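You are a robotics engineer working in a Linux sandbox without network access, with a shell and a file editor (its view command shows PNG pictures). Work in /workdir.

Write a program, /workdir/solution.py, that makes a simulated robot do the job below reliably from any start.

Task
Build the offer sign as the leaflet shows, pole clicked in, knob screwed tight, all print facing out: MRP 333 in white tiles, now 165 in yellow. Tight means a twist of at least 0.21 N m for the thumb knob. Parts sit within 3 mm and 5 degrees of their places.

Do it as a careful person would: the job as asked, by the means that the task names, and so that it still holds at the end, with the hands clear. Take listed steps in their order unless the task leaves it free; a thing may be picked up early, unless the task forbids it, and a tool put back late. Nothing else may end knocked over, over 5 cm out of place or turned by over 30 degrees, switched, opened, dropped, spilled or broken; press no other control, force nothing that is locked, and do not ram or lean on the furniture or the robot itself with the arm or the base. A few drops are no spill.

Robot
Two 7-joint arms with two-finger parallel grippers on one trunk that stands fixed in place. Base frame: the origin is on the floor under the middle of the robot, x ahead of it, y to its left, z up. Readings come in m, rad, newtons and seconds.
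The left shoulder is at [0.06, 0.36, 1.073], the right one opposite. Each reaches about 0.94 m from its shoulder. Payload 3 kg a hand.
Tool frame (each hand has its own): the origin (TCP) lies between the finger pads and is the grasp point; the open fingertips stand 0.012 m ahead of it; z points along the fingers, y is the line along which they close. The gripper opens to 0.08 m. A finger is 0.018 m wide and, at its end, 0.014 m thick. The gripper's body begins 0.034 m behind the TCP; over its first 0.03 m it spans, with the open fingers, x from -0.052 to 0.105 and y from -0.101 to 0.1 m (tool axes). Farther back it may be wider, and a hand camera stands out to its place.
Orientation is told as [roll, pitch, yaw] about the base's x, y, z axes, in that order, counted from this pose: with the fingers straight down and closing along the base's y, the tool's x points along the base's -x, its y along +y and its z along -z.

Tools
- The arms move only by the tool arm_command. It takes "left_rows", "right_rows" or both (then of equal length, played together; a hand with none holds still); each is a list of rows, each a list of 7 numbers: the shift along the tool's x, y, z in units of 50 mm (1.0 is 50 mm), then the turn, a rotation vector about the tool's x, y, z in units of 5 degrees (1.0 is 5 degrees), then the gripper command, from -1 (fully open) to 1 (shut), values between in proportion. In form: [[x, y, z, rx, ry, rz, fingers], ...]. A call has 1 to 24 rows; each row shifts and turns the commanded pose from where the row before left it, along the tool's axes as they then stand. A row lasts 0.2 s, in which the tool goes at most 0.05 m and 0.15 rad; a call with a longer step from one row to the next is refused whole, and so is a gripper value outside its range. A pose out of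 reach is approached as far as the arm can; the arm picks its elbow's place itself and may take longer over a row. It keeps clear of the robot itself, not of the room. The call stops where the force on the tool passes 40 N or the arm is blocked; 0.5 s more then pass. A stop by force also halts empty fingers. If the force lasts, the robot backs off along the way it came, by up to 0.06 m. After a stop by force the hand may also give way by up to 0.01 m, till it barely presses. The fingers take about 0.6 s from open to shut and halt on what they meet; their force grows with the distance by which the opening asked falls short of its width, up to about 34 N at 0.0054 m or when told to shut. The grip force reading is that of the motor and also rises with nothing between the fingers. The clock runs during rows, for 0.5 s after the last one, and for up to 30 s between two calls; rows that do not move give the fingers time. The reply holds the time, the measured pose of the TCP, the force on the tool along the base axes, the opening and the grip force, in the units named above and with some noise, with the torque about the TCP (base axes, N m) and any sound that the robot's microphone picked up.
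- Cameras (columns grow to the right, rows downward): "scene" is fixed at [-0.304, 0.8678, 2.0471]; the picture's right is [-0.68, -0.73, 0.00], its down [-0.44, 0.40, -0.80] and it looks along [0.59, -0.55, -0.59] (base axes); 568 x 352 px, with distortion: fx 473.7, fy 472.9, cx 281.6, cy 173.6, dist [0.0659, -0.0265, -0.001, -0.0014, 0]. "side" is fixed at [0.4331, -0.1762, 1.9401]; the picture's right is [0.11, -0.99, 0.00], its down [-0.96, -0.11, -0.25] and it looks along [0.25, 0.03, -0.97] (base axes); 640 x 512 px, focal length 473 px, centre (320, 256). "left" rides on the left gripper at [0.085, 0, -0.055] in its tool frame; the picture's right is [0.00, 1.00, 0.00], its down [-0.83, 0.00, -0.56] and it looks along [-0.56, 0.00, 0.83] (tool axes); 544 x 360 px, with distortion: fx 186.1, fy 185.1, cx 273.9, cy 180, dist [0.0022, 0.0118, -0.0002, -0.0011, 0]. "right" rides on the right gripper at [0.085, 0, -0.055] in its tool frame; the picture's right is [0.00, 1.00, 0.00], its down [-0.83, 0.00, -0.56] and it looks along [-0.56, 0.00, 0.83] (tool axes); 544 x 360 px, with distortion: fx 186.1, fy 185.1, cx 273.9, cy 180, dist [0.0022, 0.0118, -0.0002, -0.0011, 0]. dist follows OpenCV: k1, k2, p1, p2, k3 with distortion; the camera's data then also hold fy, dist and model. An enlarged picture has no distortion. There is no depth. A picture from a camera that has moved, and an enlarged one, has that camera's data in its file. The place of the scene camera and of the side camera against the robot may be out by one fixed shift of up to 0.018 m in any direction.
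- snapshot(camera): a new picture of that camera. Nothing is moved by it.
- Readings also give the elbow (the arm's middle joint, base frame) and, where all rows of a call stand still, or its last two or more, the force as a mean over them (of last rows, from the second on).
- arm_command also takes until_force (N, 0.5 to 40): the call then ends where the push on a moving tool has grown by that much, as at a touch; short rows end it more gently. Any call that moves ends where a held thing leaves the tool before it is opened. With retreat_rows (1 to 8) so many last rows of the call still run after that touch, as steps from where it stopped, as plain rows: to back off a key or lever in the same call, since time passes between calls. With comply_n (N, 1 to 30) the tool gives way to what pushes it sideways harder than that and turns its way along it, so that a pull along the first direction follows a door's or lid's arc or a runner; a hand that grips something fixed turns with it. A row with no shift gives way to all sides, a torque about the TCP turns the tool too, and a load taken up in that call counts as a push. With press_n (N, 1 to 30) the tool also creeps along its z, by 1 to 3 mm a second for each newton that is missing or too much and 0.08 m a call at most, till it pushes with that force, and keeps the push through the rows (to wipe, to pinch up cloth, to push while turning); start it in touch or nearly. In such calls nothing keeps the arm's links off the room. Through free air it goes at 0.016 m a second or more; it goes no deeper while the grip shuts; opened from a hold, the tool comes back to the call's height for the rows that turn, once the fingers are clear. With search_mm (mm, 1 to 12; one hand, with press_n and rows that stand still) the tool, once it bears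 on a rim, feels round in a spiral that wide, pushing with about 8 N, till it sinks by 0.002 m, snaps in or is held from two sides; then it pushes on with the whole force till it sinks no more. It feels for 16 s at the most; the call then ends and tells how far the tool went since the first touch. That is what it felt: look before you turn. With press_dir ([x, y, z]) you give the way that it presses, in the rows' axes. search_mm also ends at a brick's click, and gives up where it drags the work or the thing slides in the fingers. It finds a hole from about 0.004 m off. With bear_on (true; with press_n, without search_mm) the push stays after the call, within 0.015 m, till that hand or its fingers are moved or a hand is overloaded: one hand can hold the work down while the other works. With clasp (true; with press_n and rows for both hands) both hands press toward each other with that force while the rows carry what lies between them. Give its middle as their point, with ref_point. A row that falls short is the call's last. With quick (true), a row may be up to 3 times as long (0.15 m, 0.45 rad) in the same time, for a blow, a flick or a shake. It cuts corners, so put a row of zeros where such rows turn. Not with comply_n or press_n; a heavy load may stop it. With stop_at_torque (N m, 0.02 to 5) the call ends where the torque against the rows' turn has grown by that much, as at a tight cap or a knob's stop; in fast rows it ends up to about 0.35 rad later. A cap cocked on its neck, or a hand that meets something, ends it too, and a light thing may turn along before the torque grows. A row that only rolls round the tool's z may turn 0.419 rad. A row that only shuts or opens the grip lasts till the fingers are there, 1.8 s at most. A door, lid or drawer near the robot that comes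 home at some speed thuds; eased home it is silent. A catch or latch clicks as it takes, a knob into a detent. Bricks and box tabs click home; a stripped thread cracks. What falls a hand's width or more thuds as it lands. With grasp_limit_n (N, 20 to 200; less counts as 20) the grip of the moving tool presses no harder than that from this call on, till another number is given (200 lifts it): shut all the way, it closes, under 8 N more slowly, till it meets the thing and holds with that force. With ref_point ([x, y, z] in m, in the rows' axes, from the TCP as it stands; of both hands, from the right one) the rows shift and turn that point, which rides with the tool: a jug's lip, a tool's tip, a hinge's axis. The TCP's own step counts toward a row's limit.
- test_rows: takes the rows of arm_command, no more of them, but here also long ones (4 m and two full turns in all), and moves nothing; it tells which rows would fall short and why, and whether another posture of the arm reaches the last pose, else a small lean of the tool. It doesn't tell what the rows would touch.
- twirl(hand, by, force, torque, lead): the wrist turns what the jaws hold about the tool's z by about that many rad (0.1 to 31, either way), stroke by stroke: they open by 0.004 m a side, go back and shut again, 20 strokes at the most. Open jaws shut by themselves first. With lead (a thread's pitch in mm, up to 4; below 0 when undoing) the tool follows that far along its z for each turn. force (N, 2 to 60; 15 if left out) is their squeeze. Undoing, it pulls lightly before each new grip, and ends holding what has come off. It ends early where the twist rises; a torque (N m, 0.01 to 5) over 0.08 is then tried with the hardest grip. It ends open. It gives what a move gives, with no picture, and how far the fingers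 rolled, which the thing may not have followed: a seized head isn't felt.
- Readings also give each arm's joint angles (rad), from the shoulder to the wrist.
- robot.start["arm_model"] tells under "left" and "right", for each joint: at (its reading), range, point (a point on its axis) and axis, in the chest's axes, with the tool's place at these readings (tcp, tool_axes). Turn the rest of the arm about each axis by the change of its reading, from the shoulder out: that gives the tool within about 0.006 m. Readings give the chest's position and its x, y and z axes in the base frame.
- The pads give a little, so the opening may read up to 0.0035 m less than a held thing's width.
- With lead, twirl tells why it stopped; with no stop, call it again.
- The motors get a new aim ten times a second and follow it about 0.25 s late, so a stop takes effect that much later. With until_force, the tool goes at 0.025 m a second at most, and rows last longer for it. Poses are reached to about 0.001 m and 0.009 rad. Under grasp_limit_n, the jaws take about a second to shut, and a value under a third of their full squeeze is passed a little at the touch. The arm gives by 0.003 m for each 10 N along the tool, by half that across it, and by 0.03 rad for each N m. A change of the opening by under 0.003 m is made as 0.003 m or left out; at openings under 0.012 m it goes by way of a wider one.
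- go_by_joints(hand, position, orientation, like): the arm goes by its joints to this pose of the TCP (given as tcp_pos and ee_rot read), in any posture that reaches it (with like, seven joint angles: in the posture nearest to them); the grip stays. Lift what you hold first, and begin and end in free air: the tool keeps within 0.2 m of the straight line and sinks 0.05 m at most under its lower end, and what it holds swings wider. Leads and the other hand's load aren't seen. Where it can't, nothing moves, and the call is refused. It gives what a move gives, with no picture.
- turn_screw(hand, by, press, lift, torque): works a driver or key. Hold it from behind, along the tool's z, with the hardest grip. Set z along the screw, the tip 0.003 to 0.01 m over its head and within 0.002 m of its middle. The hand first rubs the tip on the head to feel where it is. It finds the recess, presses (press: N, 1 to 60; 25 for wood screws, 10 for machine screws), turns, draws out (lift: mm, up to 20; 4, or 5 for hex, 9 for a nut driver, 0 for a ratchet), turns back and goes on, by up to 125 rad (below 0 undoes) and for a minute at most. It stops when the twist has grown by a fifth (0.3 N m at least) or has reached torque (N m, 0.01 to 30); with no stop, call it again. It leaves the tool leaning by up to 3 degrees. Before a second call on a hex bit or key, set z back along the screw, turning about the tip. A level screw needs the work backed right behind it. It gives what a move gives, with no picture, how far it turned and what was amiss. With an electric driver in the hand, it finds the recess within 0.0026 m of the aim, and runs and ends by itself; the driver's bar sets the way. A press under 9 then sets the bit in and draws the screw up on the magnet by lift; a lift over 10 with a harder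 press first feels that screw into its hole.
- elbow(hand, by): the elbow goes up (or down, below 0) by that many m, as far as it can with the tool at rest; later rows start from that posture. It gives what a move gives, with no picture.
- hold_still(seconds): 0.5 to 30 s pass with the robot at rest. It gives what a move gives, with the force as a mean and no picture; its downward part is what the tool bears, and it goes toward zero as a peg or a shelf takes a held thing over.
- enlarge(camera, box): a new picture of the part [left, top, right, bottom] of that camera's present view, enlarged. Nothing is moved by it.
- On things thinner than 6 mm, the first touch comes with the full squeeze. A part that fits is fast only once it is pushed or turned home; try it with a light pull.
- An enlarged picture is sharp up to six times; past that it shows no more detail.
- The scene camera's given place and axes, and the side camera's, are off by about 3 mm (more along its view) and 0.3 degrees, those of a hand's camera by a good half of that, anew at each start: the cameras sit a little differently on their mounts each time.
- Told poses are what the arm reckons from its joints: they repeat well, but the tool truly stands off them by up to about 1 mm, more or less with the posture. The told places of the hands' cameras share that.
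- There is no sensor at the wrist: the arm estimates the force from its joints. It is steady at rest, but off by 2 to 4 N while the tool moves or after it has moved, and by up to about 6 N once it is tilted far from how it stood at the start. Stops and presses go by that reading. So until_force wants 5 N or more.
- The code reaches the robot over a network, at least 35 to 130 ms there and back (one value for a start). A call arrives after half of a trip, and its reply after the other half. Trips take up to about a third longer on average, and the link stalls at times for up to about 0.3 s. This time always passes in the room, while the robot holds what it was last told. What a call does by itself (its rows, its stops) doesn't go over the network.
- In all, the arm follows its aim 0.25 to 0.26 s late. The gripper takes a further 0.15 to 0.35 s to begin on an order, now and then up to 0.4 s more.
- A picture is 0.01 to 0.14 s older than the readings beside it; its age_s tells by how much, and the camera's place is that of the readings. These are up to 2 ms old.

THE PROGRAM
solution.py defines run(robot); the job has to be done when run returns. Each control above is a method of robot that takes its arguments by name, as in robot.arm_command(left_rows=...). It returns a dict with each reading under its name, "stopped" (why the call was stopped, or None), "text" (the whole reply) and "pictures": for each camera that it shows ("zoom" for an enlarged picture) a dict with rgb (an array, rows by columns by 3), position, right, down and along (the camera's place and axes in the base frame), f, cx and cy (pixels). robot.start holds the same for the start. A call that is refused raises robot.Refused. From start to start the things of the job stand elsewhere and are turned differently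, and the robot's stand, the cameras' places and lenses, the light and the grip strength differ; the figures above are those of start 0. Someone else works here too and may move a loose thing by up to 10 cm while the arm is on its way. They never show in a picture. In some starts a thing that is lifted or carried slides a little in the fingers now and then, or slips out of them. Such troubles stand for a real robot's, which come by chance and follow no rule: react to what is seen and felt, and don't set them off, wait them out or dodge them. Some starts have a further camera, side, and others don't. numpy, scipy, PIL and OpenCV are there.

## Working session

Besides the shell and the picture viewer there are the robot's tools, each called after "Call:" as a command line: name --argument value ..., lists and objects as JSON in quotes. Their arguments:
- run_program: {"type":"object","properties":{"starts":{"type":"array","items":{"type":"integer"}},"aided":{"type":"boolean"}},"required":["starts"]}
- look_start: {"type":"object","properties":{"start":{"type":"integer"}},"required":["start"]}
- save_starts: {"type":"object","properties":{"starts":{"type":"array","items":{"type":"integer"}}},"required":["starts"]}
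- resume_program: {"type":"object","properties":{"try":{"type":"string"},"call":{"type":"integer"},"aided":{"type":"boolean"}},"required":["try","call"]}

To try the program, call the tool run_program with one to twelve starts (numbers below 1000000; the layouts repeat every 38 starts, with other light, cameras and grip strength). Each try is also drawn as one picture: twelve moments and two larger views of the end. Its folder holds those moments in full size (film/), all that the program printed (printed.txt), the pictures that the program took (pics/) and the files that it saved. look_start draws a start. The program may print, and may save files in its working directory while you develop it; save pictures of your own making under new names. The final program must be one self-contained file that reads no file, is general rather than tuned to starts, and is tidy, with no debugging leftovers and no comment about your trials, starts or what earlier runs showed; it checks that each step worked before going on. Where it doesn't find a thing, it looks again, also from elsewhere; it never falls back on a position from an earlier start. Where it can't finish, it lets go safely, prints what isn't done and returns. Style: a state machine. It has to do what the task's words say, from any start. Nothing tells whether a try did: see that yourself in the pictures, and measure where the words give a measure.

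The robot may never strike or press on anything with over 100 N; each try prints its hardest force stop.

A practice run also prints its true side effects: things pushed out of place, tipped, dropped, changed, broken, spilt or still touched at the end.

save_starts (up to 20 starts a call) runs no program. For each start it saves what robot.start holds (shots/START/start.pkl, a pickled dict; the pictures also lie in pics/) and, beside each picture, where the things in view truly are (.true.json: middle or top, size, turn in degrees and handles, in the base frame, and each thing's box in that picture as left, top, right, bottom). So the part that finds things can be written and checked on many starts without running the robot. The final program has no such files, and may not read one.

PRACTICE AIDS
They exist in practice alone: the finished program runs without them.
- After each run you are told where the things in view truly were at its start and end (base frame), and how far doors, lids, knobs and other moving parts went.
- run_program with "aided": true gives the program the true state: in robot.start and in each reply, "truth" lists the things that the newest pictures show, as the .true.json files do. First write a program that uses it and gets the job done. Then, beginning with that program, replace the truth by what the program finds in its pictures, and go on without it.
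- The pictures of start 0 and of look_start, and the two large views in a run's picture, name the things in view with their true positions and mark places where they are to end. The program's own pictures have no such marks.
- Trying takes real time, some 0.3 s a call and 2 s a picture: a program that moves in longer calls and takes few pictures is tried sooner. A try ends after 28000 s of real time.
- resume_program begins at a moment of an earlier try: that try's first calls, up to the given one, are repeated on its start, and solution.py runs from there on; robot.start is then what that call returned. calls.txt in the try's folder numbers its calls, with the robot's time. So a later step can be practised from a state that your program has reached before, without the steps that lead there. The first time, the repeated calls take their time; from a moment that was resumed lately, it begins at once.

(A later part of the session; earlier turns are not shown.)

```bash
cd /workdir && cat src/67_plans.py
```

```text
# ---------------------------------------------------------------------------
# Plans: which arm moves a part with which grip, and where it stops on the way.
# ---------------------------------------------------------------------------

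MOST_LEAN, MOST_CANT, MOST_CHECKS = 61 * DEG, 0.12, 2500

# offset: the part's end pose in the axes of the seat's base.  With no seat the part is just laid on the table.
Move = namedtuple("Move", "cost arm part grip seat offset")


def strain(arm, poses, rise, least_spare=10 * MM, most_cant=MOST_CANT):
    """How hard it is for the arm to stand at each pose and to rise from it; infinite where it cannot."""
    lean, cant, twist = np.arccos(np.clip(-poses[..., 2, 2], -1, 1)), abs(poses[..., 2, 1]), abs(arm.twist(poses))
    spare = np.minimum(arm.spare_reach(poses), arm.spare_reach(shift(z=rise) @ poses))
    cost = 12 * np.maximum(0.04 - spare, 0) + np.maximum(twist - TWIST_RANGE + 0.3, 0) + 0.02 * twist + 0.3 * lean + cant
    for failed in arm.failures:
        there = np.linalg.norm(poses[..., :3, 3] - failed[:3, 3], axis=-1) < 0.02
        cost = cost + 0.6 * (there & (np.sum(poses[..., :3, :3] * failed[:3, :3], axis=(-1, -2)) > 1 + 2 * math.cos(8 * DEG)))
    joints_allow = (spare > least_spare) & (twist < TWIST_RANGE) & (arm.cock(poses) < MOST_COCK)
    return np.where((lean < MOST_LEAN) & (cant < most_cant) & joints_allow, cost, np.inf)


def clear_of_table(world, poses):
    """A quick test for many poses: whether the hand stays above the table or in front of it."""
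    local = invert(world.station.pose) @ poses
    back, height = (local[..., axis, :3] @ HAND.corners.T + local[..., axis, 3:] for axis in (1, 2))
    return ((height > 0) | (back < TABLE_FRONT * MM)).all(axis=-1)


def roomy(world, arm, pose, opening, *but):
    """Whether the hand has room at this pose, and on its way there from above."""
    return all(world.room(arm, drawn_back(pose, length), opening, *but) > 0.4 * MM for length in (0, 0.012, 0.025))


class Relay:
    """The ways to bring a part into one of the goals, at once or from stop to stop.

    Its tables hold the cost of taking the part and of putting it down, by place, arm, grip and spin.
    Place 0 is where the part is.  Whether the hand has room is checked only along the cheapest way."""

    def __init__(self, world, part, stops, goals, grips):
        self.world, self.part, self.seats = world, part, [None, *stops, *goals]
        self.ends = np.array([seat in goals for seat in self.seats])
        holder = part.base if part.base in world.arms else None
        self.grips = [holder.grip._replace(pose=invert(part.offset), cost=0.0), *grips] if holder else grips
        self.spins = np.array(spins_of(part.shape))
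        self.places = np.array([part.pose, *(seat.goal(seat.offsets[0]) for seat in self.seats[1:])])
        self.tools = self.places[:, None, None] @ self.spins @ np.array([each.pose for each in self.grips])[:, None]
        cants = np.array([[0.35 if holder and each is self.grips[0] else MOST_CANT] for each in self.grips])
        put = np.stack([strain(arm, self.tools, goals[0].entry + 0.012, most_cant=cants) for arm in world.arms], axis=1)
        take = put.copy()
        take[0] = [strain(arm, self.tools[0], part.lift, 4 * MM, 0.6) for arm in world.arms]
        take += 1 + np.array([each.cost for each in self.grips])[:, None]
        put[0] = take[self.ends] = np.inf
        for place, (tools, seat) in enumerate(zip(self.tools, self.seats)):
            sunk = ~clear_of_table(world, tools)
            take[place][:, sunk] = put[place][:, sunk] = np.inf
            if seat and seat.entry:
                put[place][:, [each.short > seat.entry for each in self.grips]] = np.inf
        self.tables, self.checked = {"take": take, "put": put}, set()
        if holder:
            in_hand = (0, world.arms.index(holder), 0, 0)
            take[0], take[in_hand] = np.inf, 0.0
            self.checked.add(("take", in_hand))

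    def cheapest(self):
        """The cost of the cheapest way, and its entries in the tables."""
        take, put = self.tables["take"], self.tables["put"]
        takes, puts = take.min(axis=3), put.min(axis=3)
        ahead, before = np.where(self.ends, 0.0, np.inf), None
        while not np.array_equal(ahead, before):
            onward = puts + ahead[:, None, None]
            totals = takes + onward.min(axis=0)
            ahead, before = np.minimum(ahead, totals.min(axis=(1, 2))), ahead
        place, entries = 0, []
        while 0 < ahead[place] < np.inf:
            hand = np.unravel_index(totals[place].argmin(), totals[place].shape)
            entries.append(("take", (place, *hand, take[place][hand].argmin())))
            place = onward[(slice(None), *hand)].argmin()
            entries.append(("put", (place, *hand, put[place][hand].argmin())))
        return ahead[0], entries

    def has_room(self, kind, index):
        place, arm, number, spin = index
        each = self.grips[number]
        short = 0.0 if kind == "take" else each.short if self.seats[place].entry else 2 * MM
        tool = drawn_back(raised(self.tools[place, number, spin], short), each.feel / 2 * (place == 0))
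        with self.world.supposing():
            self.part.attach(None, raised(self.places[place], short))
            return roomy(self.world, self.world.arms[arm], tool, each.opening if kind == "take" else each.width + RELEASE)

    def first_move(self):
        for _ in range(MOST_CHECKS):
            cost, entries = self.cheapest()
            if not entries:
                break
            unchecked = [entry for entry in (entries[0], *entries[:0:-1]) if entry not in self.checked]
            if not unchecked:
                (_, arm, number, taken), (place, _, _, put) = entries[0][1], entries[1][1]
                each, seat = self.grips[number], self.seats[place]
                return Move(cost, self.world.arms[arm], self.part, each._replace(pose=self.spins[taken] @ each.pose),
                            seat, seat.offsets[0] @ self.spins[put] @ invert(self.spins[taken]))
            kind, index = unchecked[0]
            self.checked.add((kind, index))
            if not self.has_room(kind, index):
                self.tables[kind][index] = np.inf
        return None


def store_stops(world, part):
    """The free places in the holders in which a part can wait to be taken anew."""
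    shape, stands = part.shape, [((0, 0, 0), 0)]
    base, places = {WHITE_TILE: (world.rack, RACK_WHITE + RACK_YELLOW), YELLOW_TILE: (world.rack, RACK_YELLOW),
                    PLATE: (world.holder, [HOLDER_PLATE]), DISC: (world.holder, [HOLDER_DISC, HOLDER_PLATE]),
                    POLE: (world.holder, [HOLDER_POLE])}.get(shape, (None, []))
    if shape is PLATE:
        stands += [((55, 0, 22.5), 90), ((-55, 0, 22.5), -90)]
    seats = [Seat(base, shape, at(place) @ turn(EZ, spin) @ turn(EY, roll * DEG) @ invert(at(tip)),
                  SOCKET_DEPTH if shape is POLE else SLOT_DEPTH, tip)
             for place, (tip, roll), spin in product(places, stands, (0, math.pi) if shape in CARDS else (0,))]
    return [seat for seat in seats if world.clear_for(part, seat.goal(seat.offsets[0]), base)]


def free_spots(world, part):
    """The freest spots of the table: one for each arm, and one for both."""
    others = world.bodies(part, world.station)
    spots = world.table_spots(np.arange(-0.3, 0.9, 0.04), (-0.055, -0.015, 0.025))
    gaps = np.array([clearance([(KNOB, shift(*spot))], others, part.shape.size + 0.05) for spot in spots])
    spans = [np.linalg.norm(spots - arm.shoulder, axis=1) for arm in world.arms]
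    return spots[list({np.argmax(gaps - 0.25 * span) for span in (*spans, np.maximum(*spans) * 2)})]


def off_the_edge(world, shape, pose):
    """The pose, moved back as far as need be for the shape to lie well within the table's edge."""
    front = carry(invert(world.station.pose) @ pose, shape.corners)[:, 1].min()
    return nudged(pose, world.station.pose[:3, 1] * max(TABLE_FRONT * MM + 0.015 - front, 0))


def table_stops(world, part):
    """Ways to lay a part down on the table."""
    rests = ways_to_rest(part.shape, part.shape is KNOB or part.shape is FRAME and tilt_of(part.pose) > 45 * DEG)
    poses = [off_the_edge(world, part.shape, shift(*spot) @ rest) for spot in free_spots(world, part) for rest in rests]
    return [world.bare_place(part.shape, pose) for pose in poses if world.clear_for(part, raised(pose, 6 * MM))]


def next_move(world, parts, seat, makeshift=True):
    """The move that brings one of the parts into the seat, or to a stop on the way there, or None."""
    usual = GRIPS[seat.shape]
    stages = [(usual, []), (usual, [table_stops if seat.shape is KNOB else store_stops])]
    if makeshift:
        stages.append((usual + MAKESHIFTS[seat.shape], [store_stops, table_stops]))
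    for grips, kinds in stages:
        moves = [Relay(world, part, [stop for kind in kinds for stop in kind(world, part)], [seat], grips).first_move()
                 for part in parts]
        if any(moves):
            return min(filter(None, moves), key=lambda move: move.cost)
    return None


def clearing_move(world, parts, plan):
    """A move that sets the frame, the disc or the plate aside, if the plan for the parts works without it; or None."""
    loose = [thing for thing in (world.frame, world.disc, world.plate) if thing not in parts and thing.root is not world.foot]
    hindering = []
    for group in [*combinations(loose, 1), *combinations(loose, 2)]:
        with world.supposing():
            for thing in group:
                thing.attach(None, None)
            if not set(group) & set(hindering) and plan():
                hindering += group
    for thing in hindering:
        stops = table_stops(world, thing)
        move = stops and Relay(world, thing, [], stops, GRIPS[thing.shape] + MAKESHIFTS[thing.shape]).first_move()
        if move:
            return move
    return next(filter(None, (fishing_move(world, thing) for thing in hindering)), None)


def rough_grips(part, chance):
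    """Random tool poses whose pads have all of the part between them in one of its directions, give or take a turn.

    Also gives the openings that they need, and how poor their hold is."""
    shape = part.shape
    low, high = shape.corners.min(axis=0), shape.corners.max(axis=0)
    body = chance.uniform(low, high, (600, 3))
    body = np.vstack([body[shape.depth(np.eye(4), body) < 0], shape.points[thinned(np.arange(len(shape.points)), 300)]])
    angles = np.c_[chance.choice(ALL_ROUND, 4000) + chance.normal(0, 3, 4000), chance.uniform(-1, 1, (4000, 2)) * (32, 52)]
    tools = np.tile(DOWN, (4000, 1, 1))
    tools[:, :3, :3] = Rotation.from_euler("ZXY", angles, degrees=True).as_matrix() @ DOWN[:3, :3]
    axes = part.pose[:3, :3].T @ tools[:, :3, :3]
    points = chance.choice(shape.points, 4000) - (axes @ chance.uniform((-5, 0, -2), (5, 0, 8), (4000, 3))[..., None])[..., 0] * MM
    local = (body - points[:, None]) @ axes
    between = (abs(local[..., 0]) < 7.5 * MM) & (abs(local[..., 2] - 2 * MM) < 7.5 * MM)
    nearest = abs(axes[..., 1]).argmax(axis=1)
    (first, last), (start, end) = ((values.min(axis=1, where=between, initial=1), values.max(axis=1, where=between, initial=-1))
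                                   for values in (local[..., 1], body.T[nearest]))
    tools[:, :3, 3] = carry(part.pose, points + axes[..., 1] * (first + last)[:, None] / 2)
    skews, openings = np.arccos(abs(axes[..., 1]).max(axis=1)), last - first + chance.uniform(4, 12, 4000) * MM
    good = (skews < 35 * DEG) & (end - start > 0.85 * (high - low)[nearest]) & (openings < FULL_OPENING)
    return tools[good], openings[good], skews[good] + len(body) / 100 / between[good].sum(axis=1)


def squared(offset):
    """A part's pose in the tool's axes, once the pads have turned its nearest axis onto the line on which they close."""
    axis = max(np.vstack([offset[:3, :3].T, -offset[:3, :3].T]), key=lambda each: each[1])
    return turn(unit(np.cross(axis, EY)), math.acos(min(axis[1], 1.0))) @ offset


def fishing_move(world, part, seed=0):
    """A move that gets hold of a part anyhow, so that it can be laid down in the open; or None."""
    chance = np.random.default_rng(seed)
    tools, openings, costs = (np.concatenate(column) for column in zip(*(rough_grips(part, chance) for _ in range(12))))
    fingers = finger_shape(2).points[finger_shape(2).points[:, 2] > -0.03]
    fingers = fingers[thinned(np.arange(len(fingers)), 120)]
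    points = (fingers + np.sign(fingers * EY) * (openings[:, None, None] / 2 - MM)) @ np.swapaxes(tools[:, :3, :3], 1, 2)
    points += tools[:, None, :3, 3]
    gaps = np.min([shape.depth(place, points).min(axis=1) for shape, place in world.bodies()
                   if shape.nearest(place, [part.middle], 0.2) < part.shape.size + 0.06], axis=0)
    costs += np.where((gaps > 0) & clear_of_table(world, tools), np.maximum(1 - gaps / (3 * MM), 0), np.inf)
    costs = costs + [strain(arm, tools, part.lift, 4 * MM, 0.6) for arm in world.arms]
    for side, number in zip(*np.unravel_index(np.argsort(costs, axis=None)[:MOST_CHECKS], costs.shape)):
        arm, tool, opening = world.arms[side], tools[number], openings[number]
        if costs[side, number] < np.inf and roomy(world, arm, tool, opening) and all(
                world.room(arm, tool, gap, part) > 0 for gap in np.arange(opening - 0.012, 0, -0.012)):
            each = Grip(invert(part.pose) @ tool, opening - 4 * MM, opening, MAKESHIFT, 0.0, 2 * MM)
            return Move(costs[side, number], arm, part, each, None, None)
    return None


def laying_stand(world, arm):
    """The arm's pose with its load just above a roomy spot of the table: the frame upright, any other part flat."""
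    part, stands = world.load_of(arm), []
    others = world.bodies(part, world.station)
    for spot, yaw, lean in product(free_spots(world, part), ALL_ROUND, range(-45, 46, 15)):
        pose = turn(EZ, yaw * DEG) @ turn(EY, lean * DEG) @ DOWN @ part.offset
        heights = carry(pose, part.shape.corners)[:, 2]
        pose = nudged(pose, spot + 0.022 * EZ - np.append(carry(pose, part.shape.middle)[:2], heights.min()))
        pose = off_the_edge(world, part.shape, pose)
        cost = 3 * tilt_of(pose) if part.shape is FRAME else 12 * np.ptp(heights)
        cost -= 20 * clearance([(part.shape, pose)], others, 0.05)
        pose = pose @ invert(part.offset)
        stands.append((cost + strain(arm, pose, 0.02) + arm.length(arm.pose, pose), pose))
    for cost, pose in sorted(stands, key=lambda stand: stand[0]):
        if cost < math.inf and world.room(arm, raised(pose, -0.012), min(arm.gap + RELEASE, FULL_OPENING)) > 3 * MM:
            return pose
    raise NoWay(f"there is no room to lay the {part.name} down")


def twirl_stand(arms, knob):
    """The arm that best turns a knob whose seat is at this pose, and its upright pose for that."""
    pose = shift(*knob[:3, 3]) @ at((0, 0, KNOB_LOOSE + KNOB_GRASP)) @ DOWN
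    arm = max(arms, key=lambda arm: arm.spare_reach(pose))
    return arm, nudged(pose, rotation=-arm.twist(pose) * EZ)


def pressing_stand(world, card):
    """An arm, and its pose with the shut fingertips on the top of a card."""
    top, stands = carry(card.pose, (0, 0, card.shape.corners[:, 2].max())), []
    for arm, each in product(world.arms, GRIPS[card.shape]):
        pose = card.pose @ each.pose
        tips = carry(pose, finger_shape(0).corners)
        pose = nudged(pose, top - tips[tips[:, 2] < tips[:, 2].min() + 0.3 * MM].mean(axis=0))
        stands.append((strain(arm, pose, 0.02, 4 * MM) + distance(arm.pose, pose) + angle_between(arm.pose, pose), arm, pose))
    for cost, arm, pose in sorted(stands, key=lambda stand: stand[0]):
        if cost < math.inf and roomy(world, arm, pose, 0.0, card):
            return arm, pose
    raise NoWay(f"no hand can press the {card.name} home")


def foot_pulls(world):
    """The free level shifts of the foot after which a hand can turn the knob, the best first."""
    foot, pulls = world.foot, []
    others = world.bodies(world.station, *world.family(foot))
    for pull in product(np.arange(0, -0.13, -0.008), (0, 0.02, -0.02), [0.0]):
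        way = [(FOOT, nudged(foot.pose, np.array(pull) * share)) for share in (0.25, 0.5, 0.75, 1)]
        end, length = way[-1][1], float(np.linalg.norm(pull))
        overhang = max(TABLE_FRONT * MM - carry(invert(world.station.pose) @ end, FOOT.corners)[:, 1].min(), 0)
        if not length or overhang < 0.02 and clearance(way, others, 0.01) > 0.007:
            knob = end @ at(POLE_IN_FOOT) @ at(FRAME_ON_POLE) @ at(KNOB_ON_FRAME)
            bother = 13 * length + 0.2 * bool(length) + 4 * abs(pull[1]) + 30 * overhang
            pulls.append((float(strain(*twirl_stand(world.arms, knob), 0.006)) + bother, pull))
    return [np.array(pull) for cost, pull in sorted(pulls) if cost < math.inf]
```

```bash
cd /workdir && cat src/90_job.py
```

```text
# ---------------------------------------------------------------------------
# The job: a state machine.  Each state does one thing and gives the next one.
# ---------------------------------------------------------------------------

NOW_PRICE, MRP = "165", "333"
SETBACKS_PER_STEP, MOVES_PER_STEP, MOST_DRAGS = 16, 20, 4
# How many mm beside its measured place a part is tried, after it has met the rim so many times.
RIM_TRIES = [(0, 0, 0), (0, 0, 0), (1.5, 0, 0), (-1.5, 0, 0), (0, 1.5, 0), (0, -1.5, 0)]

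Step = namedtuple("Step", "name seat digit")


class Job:
    def __init__(self, robot):
        self.arms = [Arm(robot, "left"), Arm(robot, "right")]
        self.world = world = World(self.arms)
        self.eyes = Eyes(world)
        self.steps = [
            Step("pole clicked into the foot", Seat(world.foot, POLE, at(POLE_IN_FOOT), 36.0), None),
            Step("frame on the pole", Seat(world.pole, FRAME, at(FRAME_ON_POLE), 57.2, tip=SLEEVE_MOUTH), None),
            Step("knob screwed tight", Seat(world.frame, KNOB, at(KNOB_ON_FRAME), 7.6), None),
            *[Step(f"yellow {digit} in the now row", Seat(world.frame, YELLOW_TILE, at(place), SLOT_DEPTH), digit)
              for digit, place in zip(NOW_PRICE, YELLOW_SLOTS)],
            *[Step(f"white {digit} in the MRP row", Seat(world.frame, WHITE_TILE, at(place), SLOT_DEPTH), digit)
              for digit, place in zip(MRP, WHITE_SLOTS)],
            Step("name plate in the frame", Seat(world.frame, PLATE, at(PLATE_SLOT), SLOT_DEPTH), None),
            Step("disc in the frame", Seat(world.frame, DISC, at(DISC_SLOT), SLOT_DEPTH), None)]
        self.step = self.move = self.pull = self.trying = self.taken_at = self.taken_from = None
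        self.foot_placed = self.knob_sought = False
        self.setbacks, self.moves, self.misfits = Counter(), Counter(), Counter()
        self.drags = self.rims_met = 0

    def run(self):
        state = self.calibrate
        while state:
            try:
                state = state()
            except (Setback, ArithmeticError, ValueError) as setback:
                print(f"Setback: {setback}.")
                state = self.after_setback(state, setback)
        undone = [step.name for step in self.steps if not self.done(step)]
        print("Not done: " + "; ".join(undone) + "." if undone else "The sign is built.")

    def after_setback(self, state, setback):
        self.world.foot.sure &= not isinstance(setback, Bump)
        if state == self.finish:
            return None
        if state == self.give_up:
            return self.finish
        self.setbacks[self.step] += 1
        if self.setbacks[self.step] > SETBACKS_PER_STEP + 2:
            return self.give_up
        return partial(self.recover, 4 if isinstance(setback, NoWay) else 1)

    def done(self, step):
        part = self.world.occupant(step.seat)
        return bool(part and part.fast)

    def candidates(self, step):
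        """The parts that may go into a step's seat."""
        taken = [other.seat for other in self.steps if other is not step]
        return [thing for thing in self.world.things
                if thing.shape is step.seat.shape and thing.digit == step.digit and thing.seat not in taken]

    # Getting ready

    def calibrate(self):
        for arm in self.arms:
            for _ in range(4):
                if arm.calibrate():
                    break
                arm.go(nudged(arm.aim, (-0.04, 0.03 * arm.handedness, 0.01)))
        return self.choose

    def choose(self):
        """Decides what comes next."""
        world, self.trying = self.world, None
        if not world.station.known:
            return self.survey
        world.true_up()
        self.step = next((step for step in self.steps if not self.done(step)), None)
        parts = self.candidates(self.step) if self.step else []
        for thing in (world.rack, world.holder, world.foot, world.frame, *parts):
            if not thing.root.sure:
                return partial(self.search, thing.root)
        if any(world.load_of(arm) for arm in self.arms):
            self.replan()
            return self.carry
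        if self.step is None:
            return self.inspect
        if world.occupant(self.step.seat):
            return self.secure
        if not all(self.candidates(step) for step in self.steps):
            return self.read_tiles
        if not self.foot_placed and self.drags < MOST_DRAGS:
            return self.plan_pull
        return self.plan_move

    def plan_move(self):
        """Plans for a fallen part first."""
        world, seat, parts = self.world, self.step.seat, self.candidates(self.step)
        parts = [part for part in parts if part.fallen] or parts
        self.moves[self.step] += 1
        if self.moves[self.step] > MOVES_PER_STEP:
            return self.give_up
        usual = partial(next_move, world, parts, seat)
        rough = [partial(fishing_move, world, parts[0], seed) for seed in world.chance.integers(2 ** 31, size=5)]
        for plan in (usual, partial(clearing_move, world, parts, usual), *rough, partial(clearing_move, world, parts, rough[0])):
            self.move = plan()
            if self.move:
                return self.approach
        parts[0].root.sure = False
        raise Setback(f"no hand can bring the {parts[0].name} to its place")

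    def replan(self):
        """Plans anew for the part in the hand, as it now sits there.  Gives whether it goes to another place."""
        move = self.move
        if move.seat and move.part.shape is self.step.seat.shape:
            self.move = next_move(self.world, [move.part], self.step.seat) or move._replace(seat=None)
        return not self.move.seat or not near(*(each.seat.goal(each.offset) for each in (move, self.move)), 5 * MM, 5 * DEG)

    def survey(self):
        self.eyes.survey()
        return self.choose

    def search(self, thing):
        world = self.world
        seats = (self.move.seat or self.step.seat, self.taken_from) if self.move and thing is self.move.part else ()
        if any(self.eyes.look_in(thing, seat) for seat in seats
               if seat and seat.shape is thing.shape and seat.base is not world.station and not world.occupant(seat)):
            return self.choose
        if self.eyes.hunt(thing):
            thing.sightings += [thing.middle] * thing.fallen
        elif thing.sightings and self.setbacks[self.step] < SETBACKS_PER_STEP / 2:
            thing.sightings = []
        else:
            print(f"The {thing.name} is nowhere to be seen.")
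            return self.give_up
        return self.choose

    def read_tiles(self):
        for slant in (42, 54, 32):
            self.eyes.read_tiles(slant)
            if all(tile.digit for tile in self.world.tiles):
                break
        if not all(self.candidates(step) for step in self.steps):
            self.world.rack.sure = False
            raise Setback("a digit is missing from the rack")
        return self.choose

    def plan_pull(self):
        """Draws the foot nearer, if the hands could not build the sign where it stands."""
        world, foot = self.world, self.world.foot
        if not self.knob_sought:
            self.knob_sought = True
            self.eyes.hunt(world.knob, 10)
        trials = []
        for pull in foot_pulls(world)[:16]:
            move = Relay(world, foot, [], [world.bare_place(FOOT, nudged(foot.pose, pull))], GRIPS[FOOT]).first_move()
            if move or not pull.any():
                trials.append((self.rehearse(pull), pull, move))
                if trials[-1][0] == 0:
                    break
        if not trials:
            raise Setback("the foot cannot be brought within reach")
        _, self.pull, self.move = min(trials, key=lambda trial: trial[0])
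        self.foot_placed = not self.pull.any()
        return self.choose if self.foot_placed else self.approach

    def rehearse(self, pull):
        """How many steps could not be planned once the foot is pulled so far."""
        world, failures = self.world, 0
        with world.supposing():
            world.foot.pose = nudged(world.foot.pose, pull)
            for step in self.steps:
                while not world.occupant(step.seat):
                    parts = self.candidates(step)
                    move = next_move(world, parts, step.seat, makeshift=False) if parts[0].known else None
                    if move:
                        world.set_in(move.part, move.seat, move.offset)
                    else:
                        failures += parts[0].known
                        world.set_in(parts[0], step.seat, step.seat.offsets[0])
        return failures

    # Moving a part

    def approach(self):
        """Comes over the part and measures it from ever nearer."""
        _, arm, part, each, _, _ = self.move
        self.trying = part.pose @ each.pose
        self.eyes.travel(arm, arm.within_reach(drawn_back(part.pose @ each.pose, 0.06), 0.01))
        arm.set_opening(each.opening)
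        self.eyes.observe(arm, part)
        if part.digit and part.base is self.world.rack:
            self.check_digit(arm, part)
        arm.go(arm.within_reach(drawn_back(part.pose @ each.pose, 0.018), 0.003), stride=0.015, touch=15)
        self.eyes.observe(arm, part, 0.5)
        return self.grasp

    def check_digit(self, arm, tile):
        """A tile that shows another digit has been mixed up with the one that was thought to bear it."""
        digit = read_digit(tile.shape, tile.pose, arm.look_at(tile.corners))
        if digit not in (tile.digit, None):
            twin = next((each for each in self.world.family(tile.base) if (each.shape, each.digit) == (tile.shape, digit)), tile)
            twin.digit, tile.digit = tile.digit, digit
            tile.root.sure = False
            raise Setback(f"the {tile.name} bears another digit")

    def lower_fingers(self, arm, end, feel):
        """Lowers the open fingers to a pose, or to a touch just short of it.  Gives whether they got there."""
        start = drawn_back(end, 0.012 + feel)
        arm.settle(start)
        down = unit((end - start)[:3, 3])
        if not arm.creep(down * (down @ (end - arm.pose)[:3, 3]), 8, stride=0.002 if feel else 0.004):
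            return True
        there = distance(arm.pose, end) < max(3 * MM, feel + 1.2 * MM)
        if not (there and feel):
            arm.creep(-down * (MM if there else 6 * MM))
        return there

    def grasp(self):
        """Lowers the fingers round the part and takes it.  In a narrow gap they try a little to each side."""
        _, arm, part, each, _, _ = self.move
        target = part.pose @ each.pose
        asides = (0, 0.7, -0.7, 0) if each.opening - each.width < 6 * MM else (0,)
        if not any(self.lower_fingers(arm, drawn_back(target @ at((0, aside, 0)), -each.feel), each.feel) for aside in asides):
            part.root.sure = False
            raise Setback(f"the fingers met something over the {part.name}")
        arm.grip = each
        arm.set_opening(0.0)
        if arm.empty() or self.move.seat and not arm.holds():
            part.root.sure = False
            raise Setback(f"the fingers did not close on the {part.name}")
        if part is self.world.foot:
            return self.drag
        self.taken_at, self.taken_from, part.sightings = arm.pose, part.seat, []
        lift, miss = part.lift, (invert(arm.pose) @ target)[:3, 3]
        offset = shift(miss[0], 0, miss[2]) @ invert(each.pose)
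        part.attach(arm, offset if self.move.seat else squared(offset))
        arm.heard_snap = False
        if arm.creep(lift * EZ, 30, stride=0.006):
            raise Setback(f"the {part.name} did not come free")
        return self.carry

    def drag(self):
        """Draws the foot over the table.  It lags behind the fingers, so it is looked for anew."""
        arm, foot = self.move.arm, self.world.foot
        start, self.drags = arm.pose, self.drags + 1
        arm.creep(self.pull + 5 * MM * unit(self.pull), 30, stride=0.006)
        foot.pose = nudged(foot.pose, (arm.pose - start)[:3, 3] * (1, 1, 0))
        arm.set_opening(self.move.grip.opening)
        arm.creep(0.05 * EZ, stride=0.02)
        foot.sure = False
        return self.choose

    def tool_goal(self, height):
        """The pose of the tool that holds the part so far above the end of its seat."""
        move = self.move
        return raised(move.seat.goal(move.offset), height) @ invert(move.part.offset)

    def carry(self):
        _, arm, part, _, seat, _ = self.move
        if not seat:
            return self.lay_down
        self.trying = self.tool_goal(0.0)
        self.eyes.travel(arm, arm.within_reach(self.tool_goal(seat.entry + 0.015), 0.003))
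        if not arm.holds():
            raise Setback(f"the {part.name} has left the fingers")
        return self.align

    def align(self):
        """Measures the seat and the part in the hand, and brings the one right over the other."""
        _, arm, part, each, seat, _ = self.move
        base, views = seat.base, [arm.look_at(part.corners, 0.01)]
        if base is not self.world.station:
            both = [*views, arm.look_at(base.edges_near(seat.mouth, 0.11))]
            self.eyes.require(base, both, self.eyes.sway(base, 0.6))
            if self.eyes.hidden(base, both) or part.shape is not FRAME and (not each.short or self.setbacks[self.step]):
                views += filter(None, [self.eyes.side_view(arm, seat)])
            if part.shape is KNOB:
                self.eyes.centre_on_stud([*views, both[1]])
        before = part.corners
        self.eyes.observe_load(arm, views)
        if np.abs(part.corners - before).max() > 5 * MM and self.replan():
            return self.carry
        goal = at(RIM_TRIES[self.rims_met % len(RIM_TRIES)]) @ self.tool_goal(seat.entry + 0.004)
        arm.go(goal, stride=0.008)
        arm.settle(goal, carry(part.offset, seat.tip))
        return self.start_knob if seat.shape is KNOB and base is self.world.frame else self.insert

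    def height(self):
        """How far the held part is above the end of its seat."""
        move = self.move
        return carry(move.part.pose, move.seat.tip)[2] - carry(move.seat.goal(move.offset), move.seat.tip)[2]

    def insert(self):
        """Lowers the part into its seat.  The frame feels its way on if it lands on the rim.

        A part that keeps meeting the rim is laid down and taken anew."""
        _, arm, part, each, seat, _ = self.move
        end = min(each.short, seat.entry)
        beyond = 0.0 if end else 4 * MM
        gently = part.shape in TILES and end and not self.rims_met
        arm.creep((end - beyond - self.height()) * EZ, 7 if gently else 12, stride=0.0025)
        if self.height() > end + 3 * MM and part.shape is FRAME and arm.holds():
            arm.press(9, search_mm=4)
            arm.ease()
        if self.height() > end + (10 if seat.base in (self.world.station, self.world.foot) else 3) * MM:
            self.rims_met += 1
            if self.rims_met % len(RIM_TRIES) == 0:
                self.move = self.move._replace(seat=None)
            raise Setback(f"the {part.name} did not go in")
        return self.click if seat.base is self.world.foot else self.release

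    def start_knob(self):
        """Sets the knob on the stud with a light push.  If it lands on the stud's rim, it feels its way on.

        The push is not ended by a touch, because the hand would give way and draw the knob off again."""
        arm = self.move.arm
        if arm.creep(((KNOB_LOOSE - 2) * MM - self.height()) * EZ, stride=0.002):
            raise Setback("the knob met something over the stud")
        if self.height() > (KNOB_LOOSE + 1.2) * MM:
            arm.press(9, search_mm=3)
            self.world.foot.sure = False
        return self.release

    def click(self):
        """Presses the pole until its catch is heard."""
        arm = self.move.arm
        for extra in (4, 7, 9, 9):
            if not arm.heard_snap:
                arm.press(30)
            if not arm.heard_snap:
                arm.creep(-0.008 * EZ, extra, stride=0.001)
            arm.ease()
        if not arm.heard_snap:
            raise Setback("the pole did not click")
        return self.release

    def release(self):
        _, arm, part, each, seat, offset = self.move
        arm.set_opening(each.width + RELEASE)
        self.world.set_in(part, seat, offset)
        self.rims_met = 0
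        arm.rise()
        return self.choose

    def lay_down(self):
        """Lays the part on a free spot of the table, to be looked for and taken anew."""
        arm = self.move.arm
        with suppress(Setback):
            self.eyes.observe_load(arm, [arm.look_at(self.move.part.corners, 0.01)])
        self.trying, arm.wary = laying_stand(self.world, arm), True
        self.eyes.travel(arm, self.trying)
        self.let_go(arm)
        return self.choose

    def let_go(self, arm):
        """Lowers what the hand holds until it touches, and leaves it there."""
        part = self.world.load_of(arm)
        if arm.empty() or not arm.creep((TABLE_TOP - arm.pose[2, 3]) * EZ, 7):
            raise Setback(f"the {part.name} could not be set down")
        arm.open_a_little()
        part.lose()
        arm.rise(0.04)

    # Making a part fast

    def secure(self):
        """Chooses how to make the part in the seat fast.  One that keeps sitting badly, or has not clicked, is put in anew."""
        seat = self.step.seat
        part = self.world.occupant(seat)
        if part.shape is KNOB:
            return self.tighten
        unclicked = part.shape is POLE and not any(arm.heard_snap for arm in self.arms)
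        if unclicked or part.shape is not POLE and self.misfits[seat] >= 2:
            self.misfits[seat] = 0
            self.move = next_move(self.world, [part], seat)
            if self.move:
                return self.approach
        if unclicked:
            raise Setback("no hand can take the pole again")
        return self.press_home if part.shape in TILES or part.shape in CARDS and self.misfits[seat] else self.verify

    def tighten(self):
        """Runs the knob down with a light grip, then tightens it with a firm one."""
        world, seat = self.world, self.step.seat
        knob = world.occupant(seat)
        arm, stand = twirl_stand(self.arms, seat.goal(knob.offset))
        self.eyes.travel(arm, arm.within_reach(raised(stand, 0.03), 0.006))
        arm.set_opening(0.046)
        view = arm.look_at(knob.corners, 0.02)
        self.eyes.require(world.frame, [view, arm.look_at(world.frame.corners)], self.eyes.sway(world.frame, 0.6))
        knob.offset = raised(seat.offsets[0], KNOB_LOOSE * MM / 2)
        self.eyes.require(knob, [view], freedoms(move=(1, 1, 4)))
        stand = nudged(stand, carry(knob.pose, (0, 0, KNOB_GRASP * MM)) - stand[:3, 3])
        arm.settle(raised(stand, 0.012))
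        if arm.creep(stand[:3, 3] - arm.pose[:3, 3], 8):
            raise Setback("the fingers met something over the knob")
        for _ in range(3):
            if arm.twirl(20, 15, 0.3):
                break
        stops_felt = 0
        for _ in range(6):
            stops_felt += arm.twirl(0.8, 60, 0.4)
            if stops_felt == 2:
                break
        arm.set_opening(0.046)
        arm.rise()
        if stops_felt < 2:
            raise Setback("the knob did not come tight")
        return self.verify

    def press_home(self):
        """Pushes a card to the end of its slot with the shut fingertips."""
        arm, stand = pressing_stand(self.world, self.world.occupant(self.step.seat))
        self.eyes.travel(arm, arm.within_reach(raised(stand, 0.028), 0.003))
        arm.set_opening(0.0)
        arm.go(raised(stand, 0.014), stride=0.008)
        arm.creep(-0.018 * EZ, 12, stride=0.003)
        arm.rise()
        arm.set_opening(0.046)
        return self.verify

    def verify(self):
        """Looks whether the part sits home."""
        seat, eyes = self.step.seat, self.eyes
        part = self.world.occupant(seat)
        part.offset = seat.nearest(part.offset)
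        view = eyes.view_of(part)
        eyes.measure(seat.base, [view], eyes.sway(seat.base, 0.5))
        eyes.require(part, [view], freedoms(move=(1.5, 1.5, 3), rotation=(1.5, 1.5, 1)))
        aside, above, angle = seat.misfit(part.offset)
        if aside > 3.5 * MM or above > 2.5 * MM or angle > 4.5 * DEG:
            self.misfits[seat] += 1
            raise Setback(f"the {part.name} does not sit home")
        part.fast = True
        for arm in self.arms:
            arm.wary = False
        return self.choose

    def inspect(self):
        """Looks from the front whether all is still in the sign."""
        world, eyes = self.world, self.eyes
        sign = world.family(world.frame.root)
        arm = eyes.stand_over(np.vstack([thing.corners for thing in sign[2:]]), 0.24, 50, hidden=sign)
        eyes.observe(arm, world.frame)
        for step in self.steps[3:]:
            card = world.occupant(step.seat)
            card.fast = eyes.measure(card, [arm.look_at(card.corners, 0.015)], eyes.sway(card))
            if not card.fast:
                raise Setback(f"the {card.name} does not show in the sign")
        return self.finish

    # Setbacks and the end

    def recover(self, blame):
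        """Takes stock of the hands and draws them up, clear of the work.  The pose that failed is shunned by its blame."""
        world = self.world
        for arm in self.arms:
            arm.read(arm.call("hold_still", seconds=0.5))
            arm.aim, part = arm.pose, world.load_of(arm)
            if part in (world.pole, world.frame) and not arm.holds() and self.over_seat():
                return self.release
            if part and arm.empty():
                self.write_off(part)
            elif part and not arm.holds():
                self.move = self.move._replace(seat=None)
            elif not part and arm.opening == 0 and not arm.empty():
                arm.open_a_little()
            for _ in range(6):
                if world.room(arm, arm.pose, arm.gap) > 8 * MM or arm.creep(0.012 * EZ, 20, stride=0.006):
                    break
        if self.trying is not None:
            self.move.arm.failures += [self.trying] * blame
        return self.give_up if self.setbacks[self.step] > SETBACKS_PER_STEP else self.choose

    def over_seat(self):
        """Whether the hand is where a part that slides out of it goes into its seat.  It may then have only the stud."""
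        seat = self.move.seat
        if not seat or seat.base is self.world.station:
            return False
        aside = np.linalg.norm((self.move.arm.pose - self.tool_goal(0.0))[:2, 3])
        return aside < 5 * MM and self.height() < seat.entry + 0.02

    def write_off(self, part):
        """A part that has left the fingers is taken to lie below them, a little way back."""
        back = (self.taken_at - part.base.pose)[:3, 3]
        x, y, _ = part.middle + unit(back) * min(np.linalg.norm(back), 0.06)
        part.lose()
        top = relief(self.world.bodies(part), list(product(x + np.arange(-0.04, 0.05, 0.01), y + np.arange(-0.04, 0.05, 0.01))))
        part.pose, self.trying = shift(x, y, top.max()) @ ways_to_rest(part.shape)[0], self.taken_at

    def give_up(self):
        """Sets down what a hand still holds, if it can on a free spot."""
        for arm in filter(self.world.load_of, self.arms):
            with suppress(Setback):
                self.eyes.travel(arm, laying_stand(self.world, arm))
            self.let_go(arm)
        return self.finish

    def finish(self):
        """Takes the hands clear of the work."""
        for arm in self.arms:
            try:
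                self.eyes.park(arm)
            except Setback:
                arm.creep(0.06 * EZ, 20, stride=0.01)


def run(robot):
    Job(robot).run()
```

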